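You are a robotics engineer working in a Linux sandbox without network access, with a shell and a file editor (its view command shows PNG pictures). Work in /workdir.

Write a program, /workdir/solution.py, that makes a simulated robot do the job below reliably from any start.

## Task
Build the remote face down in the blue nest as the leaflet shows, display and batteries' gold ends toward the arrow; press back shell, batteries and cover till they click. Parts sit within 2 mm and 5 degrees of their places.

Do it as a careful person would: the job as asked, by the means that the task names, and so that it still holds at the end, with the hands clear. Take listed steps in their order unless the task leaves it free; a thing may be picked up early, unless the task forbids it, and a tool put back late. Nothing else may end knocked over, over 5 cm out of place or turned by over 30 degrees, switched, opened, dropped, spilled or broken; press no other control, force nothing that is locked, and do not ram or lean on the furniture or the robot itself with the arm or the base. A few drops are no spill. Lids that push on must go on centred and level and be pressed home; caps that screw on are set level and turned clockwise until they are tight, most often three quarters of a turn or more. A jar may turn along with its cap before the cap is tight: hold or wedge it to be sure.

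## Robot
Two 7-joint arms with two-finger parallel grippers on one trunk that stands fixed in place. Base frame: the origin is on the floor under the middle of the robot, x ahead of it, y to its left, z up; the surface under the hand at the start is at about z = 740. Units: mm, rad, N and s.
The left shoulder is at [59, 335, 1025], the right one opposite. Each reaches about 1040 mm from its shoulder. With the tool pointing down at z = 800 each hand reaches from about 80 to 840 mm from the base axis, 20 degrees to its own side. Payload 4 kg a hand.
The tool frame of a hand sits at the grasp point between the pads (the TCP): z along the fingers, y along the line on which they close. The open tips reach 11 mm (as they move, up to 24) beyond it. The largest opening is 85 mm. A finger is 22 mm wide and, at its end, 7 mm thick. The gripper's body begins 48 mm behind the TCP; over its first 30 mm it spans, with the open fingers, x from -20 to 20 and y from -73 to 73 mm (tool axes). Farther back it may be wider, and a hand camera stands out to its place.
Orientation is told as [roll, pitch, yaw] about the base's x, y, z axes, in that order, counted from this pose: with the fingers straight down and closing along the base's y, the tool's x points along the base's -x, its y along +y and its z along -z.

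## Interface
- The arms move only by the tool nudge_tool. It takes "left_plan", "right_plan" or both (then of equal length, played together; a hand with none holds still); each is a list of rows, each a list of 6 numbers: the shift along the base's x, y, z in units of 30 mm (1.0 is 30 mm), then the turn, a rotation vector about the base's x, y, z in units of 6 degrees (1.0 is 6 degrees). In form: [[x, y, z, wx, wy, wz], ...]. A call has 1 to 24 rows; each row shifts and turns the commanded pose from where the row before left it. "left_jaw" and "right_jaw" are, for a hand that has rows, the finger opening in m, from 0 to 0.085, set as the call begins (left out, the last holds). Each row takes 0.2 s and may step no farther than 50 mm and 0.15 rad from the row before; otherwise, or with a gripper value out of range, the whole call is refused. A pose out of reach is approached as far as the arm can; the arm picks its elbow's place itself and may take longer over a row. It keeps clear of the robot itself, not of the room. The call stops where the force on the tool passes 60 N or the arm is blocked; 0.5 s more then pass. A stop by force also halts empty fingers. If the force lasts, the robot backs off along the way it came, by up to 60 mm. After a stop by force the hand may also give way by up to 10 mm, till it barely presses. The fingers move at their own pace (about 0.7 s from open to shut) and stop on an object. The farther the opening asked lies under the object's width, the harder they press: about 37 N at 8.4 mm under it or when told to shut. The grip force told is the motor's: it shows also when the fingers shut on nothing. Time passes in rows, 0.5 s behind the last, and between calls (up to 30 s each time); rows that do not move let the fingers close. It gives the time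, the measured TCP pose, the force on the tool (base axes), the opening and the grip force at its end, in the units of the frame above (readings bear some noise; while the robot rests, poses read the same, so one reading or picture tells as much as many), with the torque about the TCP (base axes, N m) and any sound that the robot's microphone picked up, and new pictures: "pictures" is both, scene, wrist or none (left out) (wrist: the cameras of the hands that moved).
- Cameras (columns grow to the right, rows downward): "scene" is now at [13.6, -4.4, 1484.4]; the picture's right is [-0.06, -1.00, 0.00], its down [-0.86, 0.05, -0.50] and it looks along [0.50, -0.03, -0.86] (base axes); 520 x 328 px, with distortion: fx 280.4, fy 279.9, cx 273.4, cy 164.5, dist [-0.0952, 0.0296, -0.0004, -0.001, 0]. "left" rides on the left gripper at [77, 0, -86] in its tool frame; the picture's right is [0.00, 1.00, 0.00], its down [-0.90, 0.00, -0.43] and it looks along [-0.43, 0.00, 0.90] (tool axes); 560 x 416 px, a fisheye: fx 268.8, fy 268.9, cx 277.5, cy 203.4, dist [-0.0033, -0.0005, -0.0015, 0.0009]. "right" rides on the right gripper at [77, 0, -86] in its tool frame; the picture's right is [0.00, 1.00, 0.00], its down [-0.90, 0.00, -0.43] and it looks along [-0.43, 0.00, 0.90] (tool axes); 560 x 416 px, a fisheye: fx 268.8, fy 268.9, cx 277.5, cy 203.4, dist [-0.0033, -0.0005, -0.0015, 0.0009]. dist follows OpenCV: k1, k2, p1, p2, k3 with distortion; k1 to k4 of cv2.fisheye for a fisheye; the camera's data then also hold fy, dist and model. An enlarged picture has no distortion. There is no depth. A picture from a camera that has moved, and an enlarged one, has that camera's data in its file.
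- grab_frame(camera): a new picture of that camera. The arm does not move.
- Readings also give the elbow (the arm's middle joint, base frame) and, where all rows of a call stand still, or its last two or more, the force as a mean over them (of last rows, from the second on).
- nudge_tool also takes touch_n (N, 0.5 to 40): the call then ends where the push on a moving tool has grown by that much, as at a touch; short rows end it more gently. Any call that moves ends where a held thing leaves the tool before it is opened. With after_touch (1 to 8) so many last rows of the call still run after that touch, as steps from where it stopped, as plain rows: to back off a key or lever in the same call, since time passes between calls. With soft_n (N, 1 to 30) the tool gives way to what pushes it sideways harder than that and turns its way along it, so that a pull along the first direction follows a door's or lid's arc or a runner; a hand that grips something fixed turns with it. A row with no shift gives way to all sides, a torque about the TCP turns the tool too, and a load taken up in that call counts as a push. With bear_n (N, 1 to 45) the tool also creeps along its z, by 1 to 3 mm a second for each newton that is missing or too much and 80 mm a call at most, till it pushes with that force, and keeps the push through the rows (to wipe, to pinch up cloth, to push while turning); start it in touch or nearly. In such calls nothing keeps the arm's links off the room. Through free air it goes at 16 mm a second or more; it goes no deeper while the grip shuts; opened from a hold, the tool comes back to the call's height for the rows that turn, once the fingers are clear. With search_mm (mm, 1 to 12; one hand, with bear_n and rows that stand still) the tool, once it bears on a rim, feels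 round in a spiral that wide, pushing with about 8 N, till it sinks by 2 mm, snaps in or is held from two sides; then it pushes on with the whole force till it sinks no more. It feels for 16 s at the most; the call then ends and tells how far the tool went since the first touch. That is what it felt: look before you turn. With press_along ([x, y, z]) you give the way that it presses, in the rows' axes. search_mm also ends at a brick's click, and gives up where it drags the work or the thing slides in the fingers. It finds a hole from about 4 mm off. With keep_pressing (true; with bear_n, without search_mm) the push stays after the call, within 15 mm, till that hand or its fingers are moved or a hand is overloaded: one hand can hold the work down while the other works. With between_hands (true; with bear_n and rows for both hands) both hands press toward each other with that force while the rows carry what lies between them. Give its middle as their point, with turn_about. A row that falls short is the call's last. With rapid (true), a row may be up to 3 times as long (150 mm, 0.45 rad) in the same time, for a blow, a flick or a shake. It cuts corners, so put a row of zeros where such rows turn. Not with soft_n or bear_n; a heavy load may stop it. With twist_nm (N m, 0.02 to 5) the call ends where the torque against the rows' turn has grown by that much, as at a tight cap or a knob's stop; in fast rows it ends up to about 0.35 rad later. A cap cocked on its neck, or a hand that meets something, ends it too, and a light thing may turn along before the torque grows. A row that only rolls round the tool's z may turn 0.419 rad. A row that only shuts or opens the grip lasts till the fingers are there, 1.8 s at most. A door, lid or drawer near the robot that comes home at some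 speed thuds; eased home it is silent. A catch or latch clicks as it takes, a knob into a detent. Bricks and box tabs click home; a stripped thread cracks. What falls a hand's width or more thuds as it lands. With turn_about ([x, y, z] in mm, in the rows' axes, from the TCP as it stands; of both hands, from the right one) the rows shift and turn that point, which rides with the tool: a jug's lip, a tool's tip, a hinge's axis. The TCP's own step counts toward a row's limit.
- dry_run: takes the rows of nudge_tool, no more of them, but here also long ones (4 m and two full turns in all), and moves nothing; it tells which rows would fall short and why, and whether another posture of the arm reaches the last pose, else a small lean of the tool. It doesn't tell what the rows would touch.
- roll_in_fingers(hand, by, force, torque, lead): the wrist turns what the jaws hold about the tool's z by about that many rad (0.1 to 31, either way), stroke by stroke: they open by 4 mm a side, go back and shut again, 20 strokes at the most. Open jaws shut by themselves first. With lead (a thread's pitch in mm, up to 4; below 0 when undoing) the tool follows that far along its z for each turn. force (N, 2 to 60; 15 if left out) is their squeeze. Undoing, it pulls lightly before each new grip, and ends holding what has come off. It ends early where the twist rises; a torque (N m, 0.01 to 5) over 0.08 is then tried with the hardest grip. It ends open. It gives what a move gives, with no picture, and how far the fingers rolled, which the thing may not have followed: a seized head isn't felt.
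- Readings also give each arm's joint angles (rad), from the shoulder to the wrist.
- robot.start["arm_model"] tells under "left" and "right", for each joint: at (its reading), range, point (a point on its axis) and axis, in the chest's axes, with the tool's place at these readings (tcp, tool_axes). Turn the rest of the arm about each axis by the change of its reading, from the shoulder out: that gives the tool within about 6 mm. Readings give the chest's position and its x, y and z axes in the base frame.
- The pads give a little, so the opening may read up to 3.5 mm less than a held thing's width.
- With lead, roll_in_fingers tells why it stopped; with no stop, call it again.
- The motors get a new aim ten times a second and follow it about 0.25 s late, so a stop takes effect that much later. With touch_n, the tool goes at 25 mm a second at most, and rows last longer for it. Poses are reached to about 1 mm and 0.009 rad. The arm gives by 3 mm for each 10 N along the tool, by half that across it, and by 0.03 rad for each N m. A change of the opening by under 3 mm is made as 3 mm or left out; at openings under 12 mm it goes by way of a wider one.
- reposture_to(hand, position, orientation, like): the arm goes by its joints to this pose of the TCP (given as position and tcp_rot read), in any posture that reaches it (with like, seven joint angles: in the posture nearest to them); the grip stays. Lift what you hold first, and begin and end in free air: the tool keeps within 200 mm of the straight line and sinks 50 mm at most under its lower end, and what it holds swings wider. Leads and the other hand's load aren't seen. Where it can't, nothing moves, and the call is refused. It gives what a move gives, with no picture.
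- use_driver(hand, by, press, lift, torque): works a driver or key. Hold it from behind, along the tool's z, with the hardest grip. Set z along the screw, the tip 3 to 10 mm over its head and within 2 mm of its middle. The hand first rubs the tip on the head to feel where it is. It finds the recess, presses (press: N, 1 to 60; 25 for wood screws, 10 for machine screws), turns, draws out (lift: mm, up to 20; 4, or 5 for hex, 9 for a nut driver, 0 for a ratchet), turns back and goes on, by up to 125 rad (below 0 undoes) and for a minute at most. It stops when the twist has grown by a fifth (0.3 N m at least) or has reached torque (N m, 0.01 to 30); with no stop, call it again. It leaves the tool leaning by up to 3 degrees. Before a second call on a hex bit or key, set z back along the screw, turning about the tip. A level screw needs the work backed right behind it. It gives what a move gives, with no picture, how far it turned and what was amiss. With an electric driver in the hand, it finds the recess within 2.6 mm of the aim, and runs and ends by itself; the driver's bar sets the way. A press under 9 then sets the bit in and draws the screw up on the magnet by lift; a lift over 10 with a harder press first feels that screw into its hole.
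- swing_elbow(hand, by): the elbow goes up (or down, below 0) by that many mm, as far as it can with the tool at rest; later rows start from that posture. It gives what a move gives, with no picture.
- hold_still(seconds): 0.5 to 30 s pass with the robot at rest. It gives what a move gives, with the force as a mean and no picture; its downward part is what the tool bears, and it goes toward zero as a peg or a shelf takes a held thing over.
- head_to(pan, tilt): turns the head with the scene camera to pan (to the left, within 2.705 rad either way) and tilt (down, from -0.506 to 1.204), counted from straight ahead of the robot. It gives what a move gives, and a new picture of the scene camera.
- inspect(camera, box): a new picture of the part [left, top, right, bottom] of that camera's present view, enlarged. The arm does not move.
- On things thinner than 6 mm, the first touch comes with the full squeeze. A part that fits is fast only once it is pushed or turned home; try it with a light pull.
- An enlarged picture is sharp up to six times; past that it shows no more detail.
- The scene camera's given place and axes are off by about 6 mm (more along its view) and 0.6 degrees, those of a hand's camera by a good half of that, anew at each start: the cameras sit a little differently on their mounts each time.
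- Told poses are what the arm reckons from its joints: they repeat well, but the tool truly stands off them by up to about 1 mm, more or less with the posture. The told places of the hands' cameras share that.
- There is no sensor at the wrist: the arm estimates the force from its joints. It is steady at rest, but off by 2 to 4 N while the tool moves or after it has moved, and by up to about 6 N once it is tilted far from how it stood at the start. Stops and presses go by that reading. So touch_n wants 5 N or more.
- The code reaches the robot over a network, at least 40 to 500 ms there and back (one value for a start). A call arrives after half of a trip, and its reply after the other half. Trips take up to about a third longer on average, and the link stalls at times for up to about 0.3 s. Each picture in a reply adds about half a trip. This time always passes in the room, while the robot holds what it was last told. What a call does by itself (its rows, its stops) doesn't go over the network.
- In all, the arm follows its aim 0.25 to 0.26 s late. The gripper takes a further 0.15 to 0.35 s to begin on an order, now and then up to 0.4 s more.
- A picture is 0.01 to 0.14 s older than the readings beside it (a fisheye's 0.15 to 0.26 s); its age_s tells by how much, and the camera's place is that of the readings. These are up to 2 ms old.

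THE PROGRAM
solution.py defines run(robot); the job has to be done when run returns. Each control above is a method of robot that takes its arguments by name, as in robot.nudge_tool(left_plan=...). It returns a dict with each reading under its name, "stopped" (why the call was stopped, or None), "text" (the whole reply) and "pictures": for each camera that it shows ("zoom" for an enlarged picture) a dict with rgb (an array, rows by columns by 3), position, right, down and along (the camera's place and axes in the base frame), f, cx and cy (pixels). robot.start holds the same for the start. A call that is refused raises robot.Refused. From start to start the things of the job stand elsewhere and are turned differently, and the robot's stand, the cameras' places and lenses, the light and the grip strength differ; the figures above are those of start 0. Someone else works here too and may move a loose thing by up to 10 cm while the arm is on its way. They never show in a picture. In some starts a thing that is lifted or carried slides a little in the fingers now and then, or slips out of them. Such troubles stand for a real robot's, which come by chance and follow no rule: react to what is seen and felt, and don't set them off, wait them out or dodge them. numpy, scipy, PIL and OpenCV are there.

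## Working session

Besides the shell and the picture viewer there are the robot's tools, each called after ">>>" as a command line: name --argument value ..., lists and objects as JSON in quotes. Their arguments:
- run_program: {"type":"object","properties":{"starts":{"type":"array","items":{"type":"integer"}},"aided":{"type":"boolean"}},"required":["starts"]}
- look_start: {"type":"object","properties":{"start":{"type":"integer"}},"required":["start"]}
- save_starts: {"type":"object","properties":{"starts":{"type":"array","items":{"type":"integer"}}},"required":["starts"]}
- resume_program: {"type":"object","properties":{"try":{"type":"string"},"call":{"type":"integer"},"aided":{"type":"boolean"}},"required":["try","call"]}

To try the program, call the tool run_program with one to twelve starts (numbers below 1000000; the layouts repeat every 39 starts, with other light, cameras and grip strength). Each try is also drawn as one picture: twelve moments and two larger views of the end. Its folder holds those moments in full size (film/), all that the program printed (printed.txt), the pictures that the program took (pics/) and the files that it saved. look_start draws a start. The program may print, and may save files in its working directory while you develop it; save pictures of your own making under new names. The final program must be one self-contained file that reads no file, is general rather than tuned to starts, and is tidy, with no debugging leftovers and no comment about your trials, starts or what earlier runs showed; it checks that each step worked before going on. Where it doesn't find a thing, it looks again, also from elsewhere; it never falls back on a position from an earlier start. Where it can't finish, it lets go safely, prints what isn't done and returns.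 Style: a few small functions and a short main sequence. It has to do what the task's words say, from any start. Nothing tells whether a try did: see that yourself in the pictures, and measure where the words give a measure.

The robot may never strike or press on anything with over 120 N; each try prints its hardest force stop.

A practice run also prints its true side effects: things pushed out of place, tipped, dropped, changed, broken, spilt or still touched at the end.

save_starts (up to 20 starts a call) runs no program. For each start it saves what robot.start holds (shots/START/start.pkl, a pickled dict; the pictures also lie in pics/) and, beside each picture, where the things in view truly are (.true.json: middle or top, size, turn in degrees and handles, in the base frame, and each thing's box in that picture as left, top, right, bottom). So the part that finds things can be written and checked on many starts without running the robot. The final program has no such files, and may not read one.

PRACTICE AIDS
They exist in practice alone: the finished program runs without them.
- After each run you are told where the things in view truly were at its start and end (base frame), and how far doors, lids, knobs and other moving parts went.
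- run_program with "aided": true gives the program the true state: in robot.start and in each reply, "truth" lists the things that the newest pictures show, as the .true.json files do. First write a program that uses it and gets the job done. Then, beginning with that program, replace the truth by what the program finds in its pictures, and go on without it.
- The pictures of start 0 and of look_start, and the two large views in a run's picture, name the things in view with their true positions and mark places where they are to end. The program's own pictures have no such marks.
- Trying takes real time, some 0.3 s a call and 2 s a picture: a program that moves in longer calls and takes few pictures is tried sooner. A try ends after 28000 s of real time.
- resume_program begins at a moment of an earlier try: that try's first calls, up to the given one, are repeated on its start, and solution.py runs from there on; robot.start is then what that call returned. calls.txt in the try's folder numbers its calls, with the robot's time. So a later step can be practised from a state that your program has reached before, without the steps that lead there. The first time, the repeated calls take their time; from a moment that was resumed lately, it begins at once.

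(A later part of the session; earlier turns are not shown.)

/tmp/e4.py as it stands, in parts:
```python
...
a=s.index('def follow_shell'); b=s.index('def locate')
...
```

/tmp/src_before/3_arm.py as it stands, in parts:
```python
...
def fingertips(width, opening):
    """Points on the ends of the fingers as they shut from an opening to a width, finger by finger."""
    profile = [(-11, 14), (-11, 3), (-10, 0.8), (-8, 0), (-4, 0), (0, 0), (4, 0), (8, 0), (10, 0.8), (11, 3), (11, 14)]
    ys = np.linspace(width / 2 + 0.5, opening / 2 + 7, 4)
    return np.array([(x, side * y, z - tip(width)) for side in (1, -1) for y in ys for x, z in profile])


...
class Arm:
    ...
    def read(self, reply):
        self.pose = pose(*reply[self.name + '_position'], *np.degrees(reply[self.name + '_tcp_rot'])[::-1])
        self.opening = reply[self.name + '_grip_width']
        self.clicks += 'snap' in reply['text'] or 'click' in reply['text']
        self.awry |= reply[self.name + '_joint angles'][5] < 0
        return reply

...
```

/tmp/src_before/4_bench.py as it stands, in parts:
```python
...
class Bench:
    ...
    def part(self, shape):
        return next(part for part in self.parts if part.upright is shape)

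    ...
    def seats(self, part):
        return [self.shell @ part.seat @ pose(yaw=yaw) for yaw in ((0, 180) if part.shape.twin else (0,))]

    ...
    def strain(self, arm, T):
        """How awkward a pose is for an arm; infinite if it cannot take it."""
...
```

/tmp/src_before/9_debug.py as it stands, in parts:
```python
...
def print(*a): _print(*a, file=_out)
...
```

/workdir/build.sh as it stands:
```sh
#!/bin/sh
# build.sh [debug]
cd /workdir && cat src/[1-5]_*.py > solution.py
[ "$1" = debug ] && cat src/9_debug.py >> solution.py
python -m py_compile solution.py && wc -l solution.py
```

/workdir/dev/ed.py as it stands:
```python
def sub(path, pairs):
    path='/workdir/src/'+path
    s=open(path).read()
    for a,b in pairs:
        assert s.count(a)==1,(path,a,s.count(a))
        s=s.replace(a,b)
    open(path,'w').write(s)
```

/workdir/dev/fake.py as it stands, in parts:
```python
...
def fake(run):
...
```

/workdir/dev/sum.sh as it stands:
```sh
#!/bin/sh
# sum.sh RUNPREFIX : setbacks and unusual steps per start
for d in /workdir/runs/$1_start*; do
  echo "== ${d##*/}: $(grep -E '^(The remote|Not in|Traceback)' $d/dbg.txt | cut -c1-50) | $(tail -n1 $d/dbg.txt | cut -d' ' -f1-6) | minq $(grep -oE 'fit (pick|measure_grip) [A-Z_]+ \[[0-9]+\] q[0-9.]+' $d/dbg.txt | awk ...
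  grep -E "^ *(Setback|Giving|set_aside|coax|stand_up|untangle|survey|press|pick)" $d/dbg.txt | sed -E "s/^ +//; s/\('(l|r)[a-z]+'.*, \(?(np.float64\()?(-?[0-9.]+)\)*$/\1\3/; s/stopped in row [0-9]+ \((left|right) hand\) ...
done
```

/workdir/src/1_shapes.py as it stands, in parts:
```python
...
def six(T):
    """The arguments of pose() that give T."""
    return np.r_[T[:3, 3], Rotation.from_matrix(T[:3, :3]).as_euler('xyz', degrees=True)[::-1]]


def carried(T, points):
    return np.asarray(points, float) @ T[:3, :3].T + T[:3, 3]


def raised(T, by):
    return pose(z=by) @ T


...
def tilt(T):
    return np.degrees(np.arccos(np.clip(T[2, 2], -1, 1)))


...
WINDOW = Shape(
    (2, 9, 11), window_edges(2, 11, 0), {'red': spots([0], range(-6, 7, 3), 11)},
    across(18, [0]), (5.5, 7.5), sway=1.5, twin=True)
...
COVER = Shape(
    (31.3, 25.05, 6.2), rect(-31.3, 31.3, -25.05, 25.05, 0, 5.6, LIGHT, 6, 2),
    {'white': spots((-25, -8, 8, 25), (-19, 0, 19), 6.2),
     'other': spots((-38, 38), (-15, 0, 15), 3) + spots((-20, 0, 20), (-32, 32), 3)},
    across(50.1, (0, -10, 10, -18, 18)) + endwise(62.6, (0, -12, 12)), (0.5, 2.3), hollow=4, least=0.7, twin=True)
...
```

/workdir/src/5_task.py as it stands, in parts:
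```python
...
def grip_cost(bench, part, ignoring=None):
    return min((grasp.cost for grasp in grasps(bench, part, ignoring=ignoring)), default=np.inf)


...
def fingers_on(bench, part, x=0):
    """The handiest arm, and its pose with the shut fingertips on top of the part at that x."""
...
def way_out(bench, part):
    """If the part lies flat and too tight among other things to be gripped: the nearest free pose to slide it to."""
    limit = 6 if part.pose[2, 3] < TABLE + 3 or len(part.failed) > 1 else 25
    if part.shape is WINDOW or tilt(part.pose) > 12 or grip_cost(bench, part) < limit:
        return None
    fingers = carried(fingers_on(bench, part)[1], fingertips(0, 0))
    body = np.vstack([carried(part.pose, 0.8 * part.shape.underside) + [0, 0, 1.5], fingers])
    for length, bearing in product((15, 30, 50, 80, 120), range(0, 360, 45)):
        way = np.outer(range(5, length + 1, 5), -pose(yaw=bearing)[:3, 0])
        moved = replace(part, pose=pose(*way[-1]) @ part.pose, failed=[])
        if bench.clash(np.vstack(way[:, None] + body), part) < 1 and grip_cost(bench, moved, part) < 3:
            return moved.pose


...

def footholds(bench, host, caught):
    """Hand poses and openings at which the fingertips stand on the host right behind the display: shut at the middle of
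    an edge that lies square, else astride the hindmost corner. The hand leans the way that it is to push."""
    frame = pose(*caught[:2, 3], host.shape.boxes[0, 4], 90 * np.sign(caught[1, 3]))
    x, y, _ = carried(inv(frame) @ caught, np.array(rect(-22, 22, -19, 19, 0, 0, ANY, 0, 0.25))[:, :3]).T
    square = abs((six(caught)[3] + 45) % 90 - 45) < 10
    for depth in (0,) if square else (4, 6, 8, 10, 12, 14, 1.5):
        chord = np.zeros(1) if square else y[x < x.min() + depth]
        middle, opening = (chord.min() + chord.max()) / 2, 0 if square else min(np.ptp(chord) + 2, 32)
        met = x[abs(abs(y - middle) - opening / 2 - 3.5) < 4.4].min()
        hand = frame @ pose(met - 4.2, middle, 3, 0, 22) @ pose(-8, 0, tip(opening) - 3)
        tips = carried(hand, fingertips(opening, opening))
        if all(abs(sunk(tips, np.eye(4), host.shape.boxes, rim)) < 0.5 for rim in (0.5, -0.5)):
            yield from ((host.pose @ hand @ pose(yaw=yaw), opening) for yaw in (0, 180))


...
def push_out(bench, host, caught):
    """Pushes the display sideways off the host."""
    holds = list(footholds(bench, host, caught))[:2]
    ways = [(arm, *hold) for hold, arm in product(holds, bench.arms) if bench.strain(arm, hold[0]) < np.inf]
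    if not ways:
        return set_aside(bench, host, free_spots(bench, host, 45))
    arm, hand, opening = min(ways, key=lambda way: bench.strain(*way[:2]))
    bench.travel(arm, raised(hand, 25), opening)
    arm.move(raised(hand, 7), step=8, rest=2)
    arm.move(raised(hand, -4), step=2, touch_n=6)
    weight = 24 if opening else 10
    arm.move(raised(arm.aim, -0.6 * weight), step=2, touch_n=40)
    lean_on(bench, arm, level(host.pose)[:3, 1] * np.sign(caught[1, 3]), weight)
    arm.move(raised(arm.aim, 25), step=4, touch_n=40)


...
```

```bash
cd /workdir; cat > /tmp/e2.py <<'E'
exec(open('dev/ed.py').read())
sub('5_task.py',[('''    if part.shape is WINDOW or tilt(part.pose) > 12 or grip_cost(bench, part) < limit:
        return None
    fingers = carried(fingers_on(bench, part)[1], fingertips(0, 0))
    body = np.vstack([carried(part.pose, 0.8 * part.shape.underside) + [0, 0, 1.5], fingers])
''','''    arm, hand = fingers_on(bench, part)
    if part.shape is WINDOW or tilt(part.pose) > 12 or grip_cost(bench, part) < limit or bench.strain(arm, hand) > 25:
        return None
    body = np.vstack([carried(raised(part.pose, 1.5), 0.8 * part.shape.underside), carried(hand, fingertips(0, 0))])
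''')])
E
python /tmp/e2.py; ./build.sh; cat dev/t_out.py | head -30; cat > /tmp/t.py <<'E'
exec(open('/workdir/dev/fake.py').read())
import glob,os
b=fake('079_start256'); p=b.part(COVER); print(np.round(six(p.pose)), grip_cost(b,p), b.strain(*fingers_on(b,p)), way_out(b,p))
worst=[]
for run in sorted(glob.glob('runs/07[4589]_*')):
    b=fake(os.path.basename(run)); out=[]
    for p in b.parts:
        if p.pose is not None and p.shape is p.upright: p.pose=b.seats(p)[0]
    for p in b.parts[5:]:
        out.append(round(float(b.strain(*fingers_on(b,p))),1))
    print(run[-8:],out)
E
python /tmp/t.py
```

```text
1676 solution.py
exec(open('/workdir/dev/fake.py').read())
import glob,time,os
np.set_printoptions(suppress=True,linewidth=200)
# every logged sighting of a loose part: would it be slid now?
n=0
for d in sorted(glob.glob('/workdir/runs/0[5-7]*_start*')):
    run=os.path.basename(d)
    try: b=fake(run)
    except Exception as e: continue
    if any(p.pose is None for p in b.parts): continue
    L=open(d+'/dbg.txt').read().split('\n'); seen=set()
    for i,l in enumerate(L):
        m=re.match(r'\s+=> ([a-z ]+) ([A-Z_]+) \[(.*?)\]',l)
        k=re.match(r'\s*pick ([a-z ]+) \(',l)
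        if k and not any('missed' in x for x in L[i:i+7]): next(p for p in b.parts if p.name==k[1]).pose=None
        if not m: continue
        p=next(p for p in b.parts if p.name==m[1]); p.shape=globals()[m[2]]; p.pose=b.nest@pose(*map(float,m[3].split()))
        nxt=L[i+1].strip()
        if not re.match('(pick|slide|stand_up|set_aside) '+p.name,nxt) or norm(b.offset(p,p.pose)[:2])<=12: continue
        key=(p.name,*np.round(p.pose[:2,3]/5))
        if key in seen: continue
        seen.add(key); n+=1
        c=grip_cost(b,p)
        if c>5 or nxt.startswith('slide'):
            t=time.time(); g=way_out(b,p)
            print(run,p.name,m[2],np.array(m[3].split(),float),'cost %.1f'%c,'->',None if g is None else (g-p.pose)[:2,3].round(),'| was:',nxt[:14],'%.1fs'%(time.time()-t))
print(n)
[ 894. -144.  744.   97.    0.    6.] 7.2854870442792645 inf None
start232 [-0.2, -0.2, -0.1, -0.2]
start233 [-0.1, -0.1, -0.0, -0.1]
start234 [-0.1, -0.1, -0.0, -0.1]
start235 [-0.1, -0.1, -0.0, -0.1]
start236 [-0.0, -0.0, -0.0, -0.0]
start237 [-0.1, -0.1, -0.1, -0.1]
start238 [-0.1, -0.1, -0.0, -0.1]
start239 [-0.1, -0.1, -0.1, -0.1]
start240 [0.1, -0.0, -0.0, -0.0]
start241 [-0.1, -0.1, -0.0, -0.1]
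start242 [-0.1, -0.1, -0.0, -0.1]
start243 [-0.0, -0.0, -0.0, -0.0]
start244 [-0.1, -0.1, -0.0, -0.1]
start245 [-0.1, -0.1, -0.0, -0.1]
start246 [-0.1, -0.1, -0.0, -0.1]
start247 [-0.1, -0.1, -0.0, -0.1]
start248 [0.0, -0.1, -0.1, -0.1]
start249 [0.1, -0.0, -0.0, -0.0]
start250 [-0.1, -0.1, -0.1, -0.1]
start251 [-0.0, -0.0, -0.1, -0.0]
start252 [-0.1, -0.1, -0.1, -0.1]
start253 [0.2, -0.0, -0.0, -0.0]
start254 [0.1, -0.1, -0.0, -0.1]
start255 [-0.1, -0.1, -0.0, -0.1]
start256 [-0.1, -0.1, -0.1, -0.1]
start257 [-0.0, -0.0, -0.1, -0.0]
start258 [-0.1, -0.1, -0.1, -0.1]
start259 [0.2, -0.0, -0.0, -0.0]
```

```bash
cd /workdir; ./build.sh debug
```

```text
1773 solution.py
```

>>> run_program --starts '[260,261,262,263,264,265,266]'

```text
start 260: the program ran to its end; ended at 729 s after 413 calls; force stops 0; side effects: none; picture: runs/080_start260/film.png
truly, at the start (base frame, mm): front shell middle [450.0, 209.0, 744.0], turned -38.0 degrees; rubber keypad middle [503.0, 342.0, 745.0], turned 147.0 degrees; display middle [677.0, 379.0, 754.0], turned -93.0 degrees; circuit board middle [647.0, 467.0, 758.0], turned -108.0 degrees; infrared window middle [630.0, -98.0, 749.0], turned -78.0 degrees; back shell middle [640.0, 52.0, 754.0], turned -80.0 degrees; small battery middle [577.0, -56.0, 757.0], turned -90.0 degrees; small battery middle [577.0, -131.0, 757.0], turned -90.0 degrees; battery cover middle [730.0, -257.0, 743.0], turned 26.0 degrees
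truly, at the end (base frame, mm): front shell middle [625.0, 160.0, 756.0], turned -90.0 degrees; rubber keypad middle [612.0, 160.0, 754.0], turned -90.0 degrees; display middle [671.0, 160.0, 754.0], turned -89.0 degrees; circuit board middle [624.0, 161.0, 764.0], turned -90.0 degrees; infrared window middle [698.0, 160.0, 759.0], turned -90.0 degrees; back shell middle [625.0, 160.0, 765.0], turned -90.0 degrees; small battery middle [579.0, 172.0, 766.0], turned -90.0 degrees; small battery middle [579.0, 148.0, 766.0], turned -90.0 degrees; battery cover middle [580.0, 160.0, 770.0], turned 89.0 degrees
The remote is built.

start 261: the program ran to its end; ended at 713 s after 350 calls; force stops 0; side effects: none; picture: runs/080_start261/film.png
truly, at the start (base frame, mm): front shell middle [484.0, 155.0, 750.0], turned 38.0 degrees; rubber keypad middle [639.0, 523.0, 745.0], turned -102.0 degrees; display middle [644.0, 368.0, 751.0], turned -82.0 degrees; circuit board middle [733.0, 424.0, 749.0], turned -1.0 degrees; infrared window middle [614.0, -97.0, 749.0], turned -82.0 degrees; back shell middle [625.0, 25.0, 753.0], turned -90.0 degrees; small battery middle [577.0, -56.0, 757.0], turned -90.0 degrees; small battery middle [577.0, -131.0, 757.0], turned -90.0 degrees; battery cover middle [694.0, 186.0, 754.0], turned 179.0 degrees; leaflet middle [908.0, 135.0, 873.0], turned -92.0 degrees
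truly, at the end (base frame, mm): front shell middle [625.0, 160.0, 756.0], turned -90.0 degrees; rubber keypad middle [613.0, 160.0, 754.0], turned -90.0 degrees; display middle [671.0, 160.0, 755.0], turned -90.0 degrees; circuit board middle [624.0, 160.0, 763.0], turned -90.0 degrees; infrared window middle [698.0, 160.0, 759.0], turned -90.0 degrees; back shell middle [625.0, 160.0, 765.0], turned -90.0 degrees; small battery middle [579.0, 148.0, 766.0], turned -90.0 degrees; small battery middle [579.0, 172.0, 766.0], turned -89.0 degrees; battery cover middle [580.0, 160.0, 770.0], turned 90.0 degrees
The remote is built.

start 262: the program ran to its end; ended at 667 s after 369 calls; force stops 0; side effects: none; picture: runs/080_start262/film.png
truly, at the start (base frame, mm): front shell middle [586.0, 203.0, 757.0], turned 117.0 degrees; rubber keypad middle [507.0, 36.0, 749.0], turned -155.0 degrees; display middle [675.0, 225.0, 754.0], turned -90.0 degrees; circuit board middle [598.0, 333.0, 756.0], turned -124.0 degrees; infrared window middle [688.0, -264.0, 749.0], turned -101.0 degrees; back shell middle [690.0, -115.0, 753.0], turned 33.0 degrees; small battery middle [577.0, -206.0, 757.0], turned -90.0 degrees; small battery middle [577.0, -281.0, 757.0], turned -90.0 degrees; battery cover middle [568.0, -350.0, 745.0], turned -71.0 degrees
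truly, at the end (base frame, mm): front shell middle [625.0, 10.0, 756.0], turned -90.0 degrees; rubber keypad middle [612.0, 10.0, 754.0], turned -90.0 degrees; display middle [671.0, 10.0, 755.0], turned -90.0 degrees; circuit board middle [625.0, 10.0, 763.0], turned -89.0 degrees; infrared window middle [698.0, 10.0, 759.0], turned -90.0 degrees; back shell middle [625.0, 10.0, 765.0], turned -90.0 degrees; small battery middle [579.0, -1.0, 766.0], turned -89.0 degrees; small battery middle [579.0, 23.0, 766.0], turned -89.0 degrees; battery cover middle [580.0, 10.0, 770.0], turned -90.0 degrees
The remote is built.

start 263: the program ran to its end; ended at 741 s after 402 calls; force stops 0; side effects: none; picture: runs/080_start263/film.png
truly, at the start (base frame, mm): front shell middle [677.0, 144.0, 756.0], turned 8.0 degrees; rubber keypad middle [565.0, 324.0, 749.0], turned -121.0 degrees; display middle [725.0, 325.0, 754.0], turned -90.0 degrees; circuit board middle [708.0, 396.0, 758.0], turned 59.0 degrees; infrared window middle [638.0, -49.0, 749.0], turned -89.0 degrees; back shell middle [541.0, 139.0, 749.0], turned -177.0 degrees; small battery middle [627.0, -106.0, 757.0], turned -90.0 degrees; small battery middle [627.0, -181.0, 757.0], turned -90.0 degrees; battery cover middle [786.0, -201.0, 746.0], turned 121.0 degrees; leaflet middle [914.0, 201.0, 873.0], turned -95.0 degrees
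truly, at the end (base frame, mm): front shell middle [675.0, 110.0, 756.0], turned -90.0 degrees; rubber keypad middle [662.0, 110.0, 754.0], turned -90.0 degrees; display middle [721.0, 111.0, 755.0], turned -90.0 degrees; circuit board middle [674.0, 110.0, 763.0], turned -90.0 degrees; infrared window middle [748.0, 110.0, 759.0], turned -90.0 degrees; back shell middle [675.0, 110.0, 765.0], turned -90.0 degrees; small battery middle [629.0, 99.0, 766.0], turned -90.0 degrees; small battery middle [629.0, 122.0, 766.0], turned -90.0 degrees; battery cover middle [630.0, 110.0, 770.0], turned 90.0 degrees
The remote is built.

start 264: the program ran to its end; ended at 632 s after 346 calls; force stops 0; side effects: none; picture: runs/080_start264/film.png
truly, at the start (base frame, mm): front shell middle [480.0, 250.0, 746.0], turned 148.0 degrees; rubber keypad middle [456.0, 21.0, 743.0], turned 54.0 degrees; display middle [675.0, 275.0, 754.0], turned -90.0 degrees; circuit board middle [615.0, 432.0, 752.0], turned 12.0 degrees; infrared window middle [624.0, -225.0, 749.0], turned -109.0 degrees; back shell middle [625.0, -75.0, 753.0], turned -90.0 degrees; small battery middle [577.0, -156.0, 757.0], turned -90.0 degrees; small battery middle [577.0, -231.0, 757.0], turned -90.0 degrees; battery cover middle [503.0, -163.0, 745.0], turned 24.0 degrees
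truly, at the end (base frame, mm): front shell middle [625.0, 60.0, 756.0], turned -90.0 degrees; rubber keypad middle [612.0, 60.0, 754.0], turned -90.0 degrees; display middle [671.0, 60.0, 755.0], turned -90.0 degrees; circuit board middle [624.0, 60.0, 763.0], turned -90.0 degrees; infrared window middle [698.0, 60.0, 759.0], turned -90.0 degrees; back shell middle [625.0, 60.0, 765.0], turned -90.0 degrees; small battery middle [579.0, 49.0, 766.0], turned -90.0 degrees; small battery middle [579.0, 73.0, 766.0], turned -90.0 degrees; battery cover middle [580.0, 60.0, 770.0], turned 89.0 degrees
The remote is built.

start 265: the program ran to its end; ended at 664 s after 351 calls; force stops 0; side effects: none; picture: runs/080_start265/film.png
truly, at the start (base frame, mm): front shell middle [604.0, 93.0, 750.0], turned 89.0 degrees; rubber keypad middle [536.0, 260.0, 750.0], turned -176.0 degrees; display middle [675.0, 225.0, 754.0], turned -90.0 degrees; circuit board middle [742.0, 338.0, 749.0], turned 75.0 degrees; infrared window middle [638.0, -249.0, 749.0], turned -68.0 degrees; back shell middle [538.0, -83.0, 751.0], turned 100.0 degrees; small battery middle [577.0, -206.0, 757.0], turned -90.0 degrees; small battery middle [577.0, -281.0, 757.0], turned -90.0 degrees; battery cover middle [737.0, -33.0, 748.0], turned -11.0 degrees
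truly, at the end (base frame, mm): front shell middle [625.0, 10.0, 756.0], turned -90.0 degrees; rubber keypad middle [612.0, 10.0, 754.0], turned -90.0 degrees; display middle [670.0, 10.0, 755.0], turned -90.0 degrees; circuit board middle [624.0, 10.0, 763.0], turned -90.0 degrees; back shell middle [625.0, 10.0, 765.0], turned -90.0 degrees; small battery middle [579.0, -2.0, 766.0], turned -91.0 degrees; small battery middle [579.0, 22.0, 766.0], turned -89.0 degrees; battery cover middle [580.0, 10.0, 770.0], turned -90.0 degrees
The remote is built.

start 266: the program ran to its end; ended at 1734 s after 594 calls; force stops 0; side effects: none; picture: runs/080_start266/film.png
truly, at the start (base frame, mm): front shell middle [697.0, 317.0, 757.0], turned -90.0 degrees; rubber keypad middle [588.0, 166.0, 750.0], turned -80.0 degrees; display middle [725.0, 325.0, 755.0], turned -90.0 degrees; circuit board middle [433.0, 220.0, 746.0], turned 151.0 degrees; infrared window middle [625.0, -73.0, 749.0], turned -99.0 degrees; back shell middle [660.0, 17.0, 752.0], turned -77.0 degrees; small battery middle [627.0, -106.0, 757.0], turned -90.0 degrees; small battery middle [627.0, -181.0, 757.0], turned -90.0 degrees; battery cover middle [478.0, -117.0, 743.0], turned -105.0 degrees
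truly, at the end (base frame, mm): front shell middle [675.0, 110.0, 756.0], turned -90.0 degrees; rubber keypad middle [662.0, 110.0, 754.0], turned -90.0 degrees; display middle [721.0, 110.0, 755.0], turned -90.0 degrees; circuit board middle [674.0, 110.0, 763.0], turned -90.0 degrees; infrared window middle [748.0, 111.0, 759.0], turned -89.0 degrees; back shell middle [675.0, 110.0, 765.0], turned -90.0 degrees; small battery middle [629.0, 98.0, 766.0], turned -90.0 degrees; small battery middle [629.0, 122.0, 766.0], turned -91.0 degrees; battery cover middle [630.0, 110.0, 770.0], turned -90.0 degrees
The remote is built.
```

```bash
cd /workdir; rm -rf dev/src_080; cp -r src dev/src_080; dev/sum.sh 080 900; grep -n "=> infrared" runs/080_start265/dbg.txt | tail -2
```

```text
== 080_start260: The remote is built. | cpu 54 MB 429 pictures 131 | minq q0.70 measure_grip BATTERY
front:l2.2 display:l0.0 keypad:l0.8 infrared:l0.6 infrared:l-0.2 infrared:l-0.2 <the shell had left its seat> circuit:l-0.3 back:l0.1 press(back) first:l0.5 press(first) second:l1.0 press(second) battery:r-0.3 press(battery) 

== 080_start261: The remote is built. | cpu 40 MB 434 pictures 110 | minq q0.62 measure_grip BOARD
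set_aside(battery) battery:l-0.2 front:l-0.1 display:l0.2 keypad:l0.6 infrared:l0.3 circuit:l0.0 back:l0.1 press(back) first:l0.6 press(first) second:l0.5 press(second) battery:l0.0 press(battery) 

== 080_start262: The remote is built. | cpu 44 MB 430 pictures 118 | minq q0.36 measure_grip WINDOW
untangle(front) set_aside(front) front:l-0.2 front:l0.0 display:l0.1 keypad:l0.9 infrared:r2.7 circuit:l-0.1 back:r0.0 press(back) first:r0.2 press(first) second:r0.3 press(second) battery:r-0.3 press(battery) 

== 080_start263: The remote is built. | cpu 51 MB 431 pictures 130 | minq q0.10 pick BACK
front:l-0.1 display:l0.0 keypad:l-0.2 infrared:l0.5 circuit:l-0.3 <left !the held thing left the tool> circuit:l-0.3 back:l0.0 <the back shell has moved> back:l0.1 press(back) first:r0.6 press(first) second:r0.4 press(second) battery:r0.5 <right !the held thing left the tool> battery:r2.3 press(battery) 

== 080_start264: The remote is built. | cpu 42 MB 429 pictures 110 | minq q0.68 measure_grip BATTERY
front:l-0.2 <left !the held thing left the tool> front:l-0.1 display:l0.6 keypad:l-0.0 infrared:r0.3 circuit:l-0.3 back:r0.1 press(back) first:r0.2 press(first) second:r0.3 press(second) battery:r-0.2 press(battery) 

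== 080_start265: The remote is built. | cpu 47 MB 430 pictures 110 | minq q0.50 measure_grip WINDOW
set_aside(front) front:l5.7 front:l0.0 display:l0.1 keypad:l0.5 infrared:r0.2 circuit:l-0.2 back:r0.1 press(back) first:r0.2 press(first) second:r0.3 press(second) battery:r9.3 press(battery) 

== 080_start266: The remote is built. | cpu 64 MB 435 pictures 155 | minq q0.65 measure_grip BATTERY
untangle(front) set_aside(front) front:l-0.0 set_aside(keypad) keypad:l0.3 set_aside(front) front:l0.8 front:l0.1 set_aside(display) display:l3.2 display:l0.3 keypad:l-0.1 infrared:l0.6 circuit:l-0.1 back:l0.1 press(back) first:r0.6 press(first) second:r0.7 press(second) battery:r6.0 press(battery) 

98:      => infrared window WINDOW [  13.4 -259.9   -8.  -158.3    0.     0. ] 
118:      => infrared window WINDOW [ 72.8  -0.4   2.4 179.6   0.2  -0.1] off [-0.2 -0.   0.4 -0.4  0.2 -0.1]
```

```bash
cd /workdir; cat src/2_vision.py
```

```text
# ---------------------------------------------------------------- seeing


def soft(value, low, high):
    return np.clip((value - low) / (high - low), 0, 1)


def sample(image, pixels):
    return cv2.remap(image, pixels.astype(np.float32), None, cv2.INTER_LINEAR, borderMode=cv2.BORDER_REPLICATE)


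class View:
    """An enlarged picture, with the camera that took it and, for a hand's camera, the arm."""

    def __init__(self, picture, arm=None):
        self.arm, self.rgb = arm, picture['rgb']
        self.focal, self.centre = picture['f'], np.array([picture['cx'], picture['cy']])
        self.told = camera_pose(picture)
        self.smooth = cv2.GaussianBlur(self.rgb.astype(np.float32) + 8, (0, 0), 1.0)
        self.light = np.log(self.smooth)
        self.clear = np.pad(np.ones(np.subtract(self.rgb.shape[:2], 10), np.uint8), 5)
        if arm:
            self.hand, self.opening = arm.pose, arm.opening

    @property
    def camera(self):
        return self.told @ self.arm.camera_error if self.arm else self.told

    def pixels(self, points):
        seen = carried(inv(self.camera), points)
        return self.centre + self.focal * seen[..., :2] / np.maximum(seen[..., 2:], 1)

    def shows(self, points):
        """Which points lie in the picture and not behind the gripper or a blanked thing."""
        column, row = np.moveaxis(self.pixels(points).clip(0, np.array(self.clear.shape[::-1]) - 1).astype(int), -1, 0)
        clear = self.clear[row, column] > 0
        if self.arm:
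            eye = carried(inv(self.hand), self.camera[:3, 3])
            ray = carried(inv(self.hand), points) - eye
            for x in (-12, 12):
                share = (x - eye[0]) / np.maximum(ray[..., 0], 1e-3)
                gap, z = self.opening / 2 - abs(eye[1] + share * ray[..., 1]), eye[2] + share * ray[..., 2]
                between = (gap > np.where(z > 15, min(8, self.opening / 8), 0.7)) & (z < 42)
                clear &= (share > 1) | (z < -tip(self.opening) - 1) | between
        return clear

    def blank(self, shape, T):
        """Leaves out what lies behind a thing from now on."""
        length, width, height = np.add(shape.size, 1)
        corners = product((-length, length), (-width, width), (shape.underside[0, 2], height))
        cv2.fillConvexPoly(self.clear, cv2.convexHull(self.pixels(carried(T, list(corners))).astype(np.int32)), 0)

    @cached_property
    def tints(self):
        """Red and blue against green, and lightness, all counted from the table's."""
        red, green, blue = np.moveaxis(self.light, 2, 0)
        tints = np.dstack([red - green, blue - green, (red + green + blue) / 3])
        table = tints[(abs(tints[..., 0] + 0.18) < 0.1) & (abs(tints[..., 1] + 0.1) < 0.07)]
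        return tints - (np.median(table, 0) if len(table) > 3000 else [-0.18, -0.1, np.median(tints[..., 2])])


def camera_pose(picture):
    left, _, right = np.linalg.svd(np.column_stack([picture['right'], picture['down'], picture['along']]))
    T = pose(*picture['position'])
    T[:3, :3] = left @ right
    return T


def colour_share(tints, colour):
    """From 0 to 1, how surely the tints are of that colour."""
    red, blue, light = np.moveaxis(tints, -1, 0)
    tests = {
        'other': lambda: 1 - tests['white'](),
        'white': lambda: soft(np.hypot(red - 0.15, blue - 0.1), 0.11, 0.06) * soft(light, -0.3, 0.1),
        'grey': lambda: soft(np.hypot(red - 0.09, blue - 0.16), 0.1, 0.05) * soft(light, -0.3, -0.05),
        'pale': lambda: soft(np.hypot(red - 0.055, blue - 0.06), 0.07, 0.035) * soft(light, -0.4, -0.15),
        'dark': lambda: soft(light, -0.1, -0.3),
        'blue': lambda: soft(blue - red, 0.25, 0.45) * soft(blue, 0.2, 0.3),
        'green': lambda: soft(red + blue, -0.05, -0.25) * soft(red, 0.1, 0),
        'gold': lambda: soft(red - blue, 0.4, 0.7) * soft(2 * red + 1.6 * blue, 0.1, -0.1),
        'orange': lambda: soft(red - blue, 0.3, 0.55) * soft(red, 0.3, 0.4) * soft(2 * red + 1.6 * blue, 0, 0.2),
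        'red': lambda: soft(red, 0.3, 0.55) * soft(blue, -0.1, 0.05)}
    return tests[colour]().astype(np.float32)


def outline(shape, T, eye):
    """The edge samples as they stand out for an eye: points and tangents in the part's frame, and shades.
    Where a side shows as so thin a strip that its two edges cannot be told apart, they are left out."""
    eye = carried(inv(T), eye)
    roll = pose(roll=np.degrees(np.arctan2(-eye[1], eye[2])) if shape.rolls else 0)[:3, :3]
    eye = eye @ roll
    x, y, low, high, nx, ny, shade = shape.edges.T
    strip = (nx * (eye[0] - x) + ny * (eye[1] - y)) * (high - low) / eye[2]
    plain = (strip < 0.3) | (strip > 1.1) | (shade >= RED)
    points, tangents = np.c_[x, y, np.where(strip > 0, low, high)], np.c_[-ny, nx, 0 * nx]
    return points[plain] @ roll.T, tangents[plain] @ roll.T, shade[plain].astype(int)


def peak(curves, merit):
    """For each curve, the place and height of its summit of most merit; the height is 0 where it has none."""
    before, here, after = curves[:, :-2], curves[:, 1:-1], curves[:, 2:]
    merit = merit[:, 1:-1] * (here >= before) * (here >= after)
    best = np.arange(len(curves)), merit.argmax(1)
    before, here, after = before[best], here[best], after[best]
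    fraction = np.clip((before - after) / np.minimum(before - 2 * here + after, -1e-6) / 2, -0.5, 0.5)
    return best[1] + 1 + fraction, here * (merit[best] > 0)


def match(view, shape, T, reach):
    """Seeks each edge sample within reach of where T puts it. Gives the samples in view, the pixels at which they
    were found, their normals per mm and how clear they were."""
    points, tangents, shade = outline(shape, T, view.camera[:3, 3])
    shown = view.shows(carried(T, points))
    if shown.sum() < 3:
        return np.zeros((0, 3)), np.zeros((0, 2)), np.zeros((0, 2)), np.zeros(0)
    points, tangents, shade = points[shown], tangents[shown], shade[shown]
    pixels = view.pixels(carried(T, points))
    along = view.pixels(carried(T, points + tangents)) - pixels
    along /= norm(along, axis=1, keepdims=True)
    inward = np.c_[along[:, 1], -along[:, 0]]
    scale = view.focal / carried(inv(view.camera) @ T, points)[:, 2].clip(20)
    span = int(reach * np.median(scale)) + 4
    steps = np.arange(-span, span + 1)
    tracks = pixels[:, None] + inward[:, None] * steps[:, None]
    profile = sum(sample(view.smooth, tracks + aside * along[:, None]) for aside in (-1.5, 0, 1.5)) / 3
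    slope = np.gradient(np.log(profile), axis=1)
    strength = np.where(shade[:, None] == ANY, norm(slope, axis=2) / 1.5, (slope * CONTRASTS[shade, None]).sum(2))
    rough, height = peak(strength, np.sqrt(strength.clip(0, 0.15)) * np.exp(-(steps / span) ** 2))
    steep = norm(np.gradient(profile, axis=1), axis=2)
    near = (abs(steps + span - rough[:, None]) < 0.7 * scale[:, None] + 1) * steep
    fine, found = peak(steep, near)
    shift = np.where(found > 0, fine, rough) - span
    return points, pixels + inward * shift[:, None], inward / scale[:, None], soft(height, 0.008, 0.03)


def misses(view, T, matched):
    """By how many mm the samples miss the edges that were found."""
    points, pixels, normals, _ = matched
    return ((view.pixels(carried(T, points)) - pixels) * normals).sum(1)


def solve(errors, weights, start, doubt, slack):
    """Least squares that ignores errors far beyond slack, with a pull of the unknowns toward 0 within doubt."""
    x, doubt = np.array(start, float), np.array(doubt, float)
    now = errors(x)
    slopes = np.column_stack([(errors(x + step) - now) / 0.01 for step in np.eye(len(x)) * 0.01])
    for widen in (4, 2, 1, 1):
        trusted = slopes.T * (weights / (1 + (now / slack / widen) ** 2) / (slack + 0.25) ** 2)
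        step = -np.linalg.solve(trusted @ slopes + np.diag(doubt ** -2.0), trusted @ now + x / doubt ** 2)
        x, now = x + step, now + slopes @ step
    return x


def fit(views, shape, guess, reaches, doubt, shift=(0, 0)):
    """The pose that lays the shape's edges on those in the views, and the share of them that then agree."""
    x = np.r_[shift, 0, 0, 0, 0]
    for reach in reaches:
        matches = [match(view, shape, guess @ pose(*x), reach) for view in views]

        def errors(x):
            T = guess @ pose(*x)
            return np.concatenate([misses(view, T, matched) for view, matched in zip(views, matches)])
        weights = np.concatenate([matched[3] for matched in matches])
        x = solve(errors, weights, x, doubt, reach / 3)
    agree = weights * soft(abs(errors(x)), 0.7, 0.35)
    return guess @ pose(*x), agree.sum() / max(len(agree), len(shape.edges) / 2)


def best_fit(views, shape, guess, doubt):
    """The best of several fits round the guess, since a single one may catch on a neighbouring edge."""
    fits = [fit(views, shape, guess, (1.2, 0.7, 0.5), doubt, shift) for shift in product((0, 1.3, -1.3), repeat=2)]
    return max(fits + [fit(views, shape, guess, (4, 3, 2, 1.2, 0.7, 0.5), doubt)], key=lambda found: found[1])


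def calibrate(arm, views, nest):
    """Finds how the hand's camera sits on its mount from several views of the nest. Gives the nest's pose."""
    def sighting(view):
        fits = [fit([view], NEST, nest, (10, 6, 3, 1.5, 0.8), (15, 15, 8, 5, 1, 1), shift)
                for shift in product((0, 11, -11), repeat=2)]
        return max(fits, key=lambda found: found[1])[0]

    def errors(x):
        arm.camera_error, T = pose(*x[:6]), nest @ pose(x[6], x[7], 0, x[8])
        return np.concatenate([misses(view, T, matched) for view, matched in zip(views, matches)])
    x, seen = np.zeros(9), [sighting(view) for view in views]
    for reach, slack in ((0.8, 3), (1.5, 1.5), (0.8, 0.8), (0.5, 0.5)):
        matches = [match(view, NEST, T, reach) for view, T in zip(views, seen)]
        weights = np.concatenate([matched[3] for matched in matches])
        x = solve(errors, weights, x, (4, 4, 4, 0.5, 0.5, 0.5, 20, 20, 9), slack)
        arm.camera_error, seen = pose(*x[:6]), [nest @ pose(x[6], x[7], 0, x[8])] * len(views)
    if min(fit([view], NEST, seen[0], (1.2, 0.5), (1, 1, 1, 0.3, 0.1, 0.1))[1] for view in views) < 0.35:
        raise Setback(f'the views of the {arm.name} camera do not agree')
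    return seen[0]


def colour_score(views, shape, T):
    """How well the colours at T are those of the shape."""
    scores = []
    for colour, points in shape.colours.items():
        points = carried(T, points)
        shares = [colour_share(sample(view.tints, view.pixels(points)[None])[0], colour)[view.shows(points)]
                  for view in views]
        scores.append(max(share.sum() / len(points) for share in shares))
    return np.prod(scores)


class Plan:
    """A view redrawn from straight above at 1 mm a pixel, with how strongly edges run in each of 16 directions."""
    HALF, LEVEL = 330, TABLE + 11

    def __init__(self, view, allowed):
        self.view = view
        ray = view.camera[:3, :3] @ [*(np.array(view.rgb.shape[1::-1]) / 2 - view.centre) / view.focal, 1]
        self.corner = (view.camera[:3, 3] + ray * (self.LEVEL - view.camera[2, 3]) / ray[2])[:2] - self.HALF
        cells = np.moveaxis(np.mgrid[:2 * self.HALF, :2 * self.HALF], 0, 2)
        points = np.dstack([cells + self.corner, np.full(cells.shape[:2], self.LEVEL)])
        pixels, self.shown = view.pixels(points), view.shows(points)
        self.allowed = self.shown & allowed(view.camera[:3, 3], points)
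        self.tints = sample(view.tints, pixels)
        light = sample(view.light, pixels)
        slope = np.stack([cv2.Sobel(light, -1, 0, 1), cv2.Sobel(light, -1, 1, 0)], -1) / 8
        steepest = np.take_along_axis(slope, norm(slope, axis=3).argmax(2)[..., None, None], 2)[:, :, 0]
        self.edges = np.stack([self.directions(slope.mean(2), False), self.directions(steepest, True)])

    def directions(self, slope, either_way):
        size = norm(slope, axis=2)
        clear, layers = soft(size, 0.015, 0.06) * self.shown, []
        for turn in np.arange(16) * np.pi / 8:
            facing = -(slope @ np.float32([np.cos(turn), np.sin(turn)])) / (size + 1e-6)
            layer = clear * soft(abs(facing) if either_way else facing, 0.8, 0.96)
            layers.append(cv2.GaussianBlur(cv2.dilate(np.uint8(255 * layer), np.ones((3, 3))), (0, 0), 1.0))
        return np.stack(layers)

    def search(self, shape, count=3):
        """The likeliest level poses of the shape, with their scores."""
        size = 2 * self.HALF
        shares = {colour: cv2.blur(colour_share(self.tints, colour) * self.allowed, (3, 3)) for colour in shape.colours}
        main, anchor = next(iter(shape.colours.items()))
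        anchor = np.mean(anchor, 0)[:2]
        blot = max(3, int(np.ptp(shape.colours[main], axis=0).min(initial=99, where=[True, True, False])))
        cells = 2 * np.argwhere(cv2.blur(shares[main], (blot, blot))[::2, ::2] > 0.3)
        if not len(cells):
            return []
        cells = cells[::1 + len(cells) // 8000] @ [size, 1]
        edges = shape.edges[::1 + len(shape.edges) // 100]
        yaws = np.arange(0, 180 if shape.twin else 360, np.clip(250 / max(shape.size[:2]), 4, 10))
        scores = np.zeros((len(yaws), len(cells)))
        for score, yaw in zip(scores, yaws):
            turn = pose(yaw=yaw)[:2, :2]

            def taken(image, points, layers=0):
                offsets = np.round((points[:, :2] - anchor) @ turn.T).astype(int) @ [size, 1] + layers * size * size
                return image.ravel().take(cells[:, None] + offsets, mode='clip').mean(1)
            facing = np.degrees(np.arctan2(edges[:, 5], edges[:, 4])) + yaw + 180 * (edges[:, 6] == DARK)
            layers = np.round(facing / 22.5).astype(int) % 16 + 16 * ~np.isin(edges[:, 6], (LIGHT, DARK))
            score += taken(self.edges, edges, layers) / 255
            score += sum(taken(shares[c], np.array(p)) for c, p in shape.colours.items()) / len(shares) / 2
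        found = []
        for _ in range(count):
            i, j = np.unravel_index(scores.argmax(), scores.shape)
            at = pose(*(self.corner + divmod(cells[j], size)), self.LEVEL - shape.edges[:, 3].mean(), yaws[i])
            found.append((scores[i, j], at @ pose(*-anchor)))
            near = np.hypot(cells // size - cells[j] // size, cells % size - cells[j] % size) < 12
            scores[np.ix_(abs((yaws - yaws[i] + 180) % 360 - 180) < 30, near)] = 0
        return found


def candidates(plans, shape):
    """Poses at which the plans' views may show the shape, with their scores, the best first.
    As views from afar differ a little, each one has its own say on the edges."""
    views, found = [plan.view for plan in plans], []
    hits = sorted(((score, T, plan.view) for plan in plans for score, T in plan.search(shape)), key=lambda hit: -hit[0])
    for _, T, view in hits[:12]:
        ray = T[:3, 3] - view.camera[:3, 3]
        near = [v for v in views if v.shows(carried(T, shape.edges[:, :3])).mean() > 0.5] or [view]
        guesses = [pose(*ray * (TABLE + height - T[2, 3]) / ray[2]) @ T for height in (1, 7, 13, 19)]
        fits = [fit(near, shape, guess, (4, 3, 2, 1.2, 0.7), (5, 5, 4, 8, shape.sway, shape.sway)) for guess in guesses]
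        T, _ = max(fits, key=lambda fitted: fitted[1])
        if TABLE - 6 < T[2, 3] < TABLE + 42 and tilt(T) < 40:
            agreement = np.mean([fit([v], shape, T, (1.5, 0.7), (1, 1, 0.1, 0.5, 0.1, 0.1))[1] for v in near])
            found.append((agreement * (0.3 + 0.7 * colour_score(near, shape, T)), T))
    return sorted(found, key=lambda candidate: -candidate[0])
```

```bash
cd /workdir; ./build.sh; python - <<'E'
import ast,re,collections
src=open('solution.py').read(); tree=ast.parse(src)
print('long lines',[i+1 for i,l in enumerate(src.split('\n')) if len(l)>120], 'trailing ws',[i+1 for i,l in enumerate(src.split('\n')) if l!=l.rstrip()])
used=collections.Counter()
for n in ast.walk(tree):
    if isinstance(n,ast.Name) and isinstance(n.ctx,ast.Load): used[n.id]+=1
    if isinstance(n,ast.Attribute) and isinstance(n.ctx,ast.Load): used[n.attr]+=1
defs=[]
for n in ast.walk(tree):
    if isinstance(n,(ast.FunctionDef,ast.ClassDef)): defs.append(n.name)
    if isinstance(n,(ast.Import,ast.ImportFrom)): defs+=[a.asname or a.name for a in n.names]
    if isinstance(n,ast.Attribute) and isinstance(n.ctx,ast.Store): defs.append(n.attr)
for n in tree.body:
    if isinstance(n,ast.Assign):
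        for t in n.targets: defs+=[x.id for x in ast.walk(t) if isinstance(x,ast.Name)]
print('unused',sorted({d for d in defs if not used[d] and not d.startswith('__')}))
for f in ast.walk(tree):
    if isinstance(f,ast.FunctionDef):
        st={x.id for x in ast.walk(f) if isinstance(x,ast.Name) and isinstance(x.ctx,ast.Store)}|{a.arg for a in f.args.args}
        ld={x.id for x in ast.walk(f) if isinstance(x,ast.Name) and isinstance(x.ctx,ast.Load)}
        if st-ld-{'_','self'}: print('unused local',f.name,st-ld-{'_','self'})
fs=sorted(((f.end_lineno-f.lineno+1,f.name) for f in ast.walk(tree) if isinstance(f,ast.FunctionDef)),reverse=True); print(len(fs),fs[:8])
E
grep -n -i -E "open\(|pickle|truth|debug|dbg|trial|\btry [0-9]|layout|start [0-9]|earlier|time\.sleep|print\(" solution.py; tail -14 solution.py; md5sum solution.py
```

```text
1676 solution.py
long lines [] trailing ws []
unused ['run']
unused local footholds {'bench'}
unused local search {'score'}
163 [(32, 'search'), (31, 'examine'), (25, 'match'), (20, 'pick'), (20, 'move'), (20, 'lean_on'), (20, 'follow_shell'), (19, 'measure_grip')]
1640:        print('Setback:', setback)
1673:        print('Giving up:', reason)
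1676:    print('Not in place: ' + ', '.join(missing) if missing else 'The remote is built.')
        attempt(bench, lower, raised(below, TABLE - below[2, 3]))
    for arm in bench.arms if bench.nest is not None else ():
        attempt(bench, Bench.park, arm)


def run(robot):
    bench = Bench(robot)
    try:
        build(bench)
    except Hopeless as reason:
        print('Giving up:', reason)
    withdraw(bench)
    missing = [part.name for part in bench.parts if not part.done]
    print('Not in place: ' + ', '.join(missing) if missing else 'The remote is built.')
cd66278b1dcee48dfa9d24db02fe47bc  solution.py
```

```bash
cd /workdir; cat > /tmp/e3.py <<'E'
exec(open('dev/ed.py').read())
sub('5_task.py',[('def footholds(bench, host, caught):','def footholds(host, caught):'),('list(footholds(bench, host, caught))','list(footholds(host, caught))')])
E
python /tmp/e3.py; grep -n footholds src/*.py; ./build.sh; python -c "import solution"; md5sum solution.py; cp solution.py dev/final_081.py
```

```text
src/5_task.py:359:def footholds(host, caught):
src/5_task.py:399:    holds = list(footholds(host, caught))[:2]
1676 solution.py
09c0e4d244e3183ab6fc826eca50ec9b  solution.py
```

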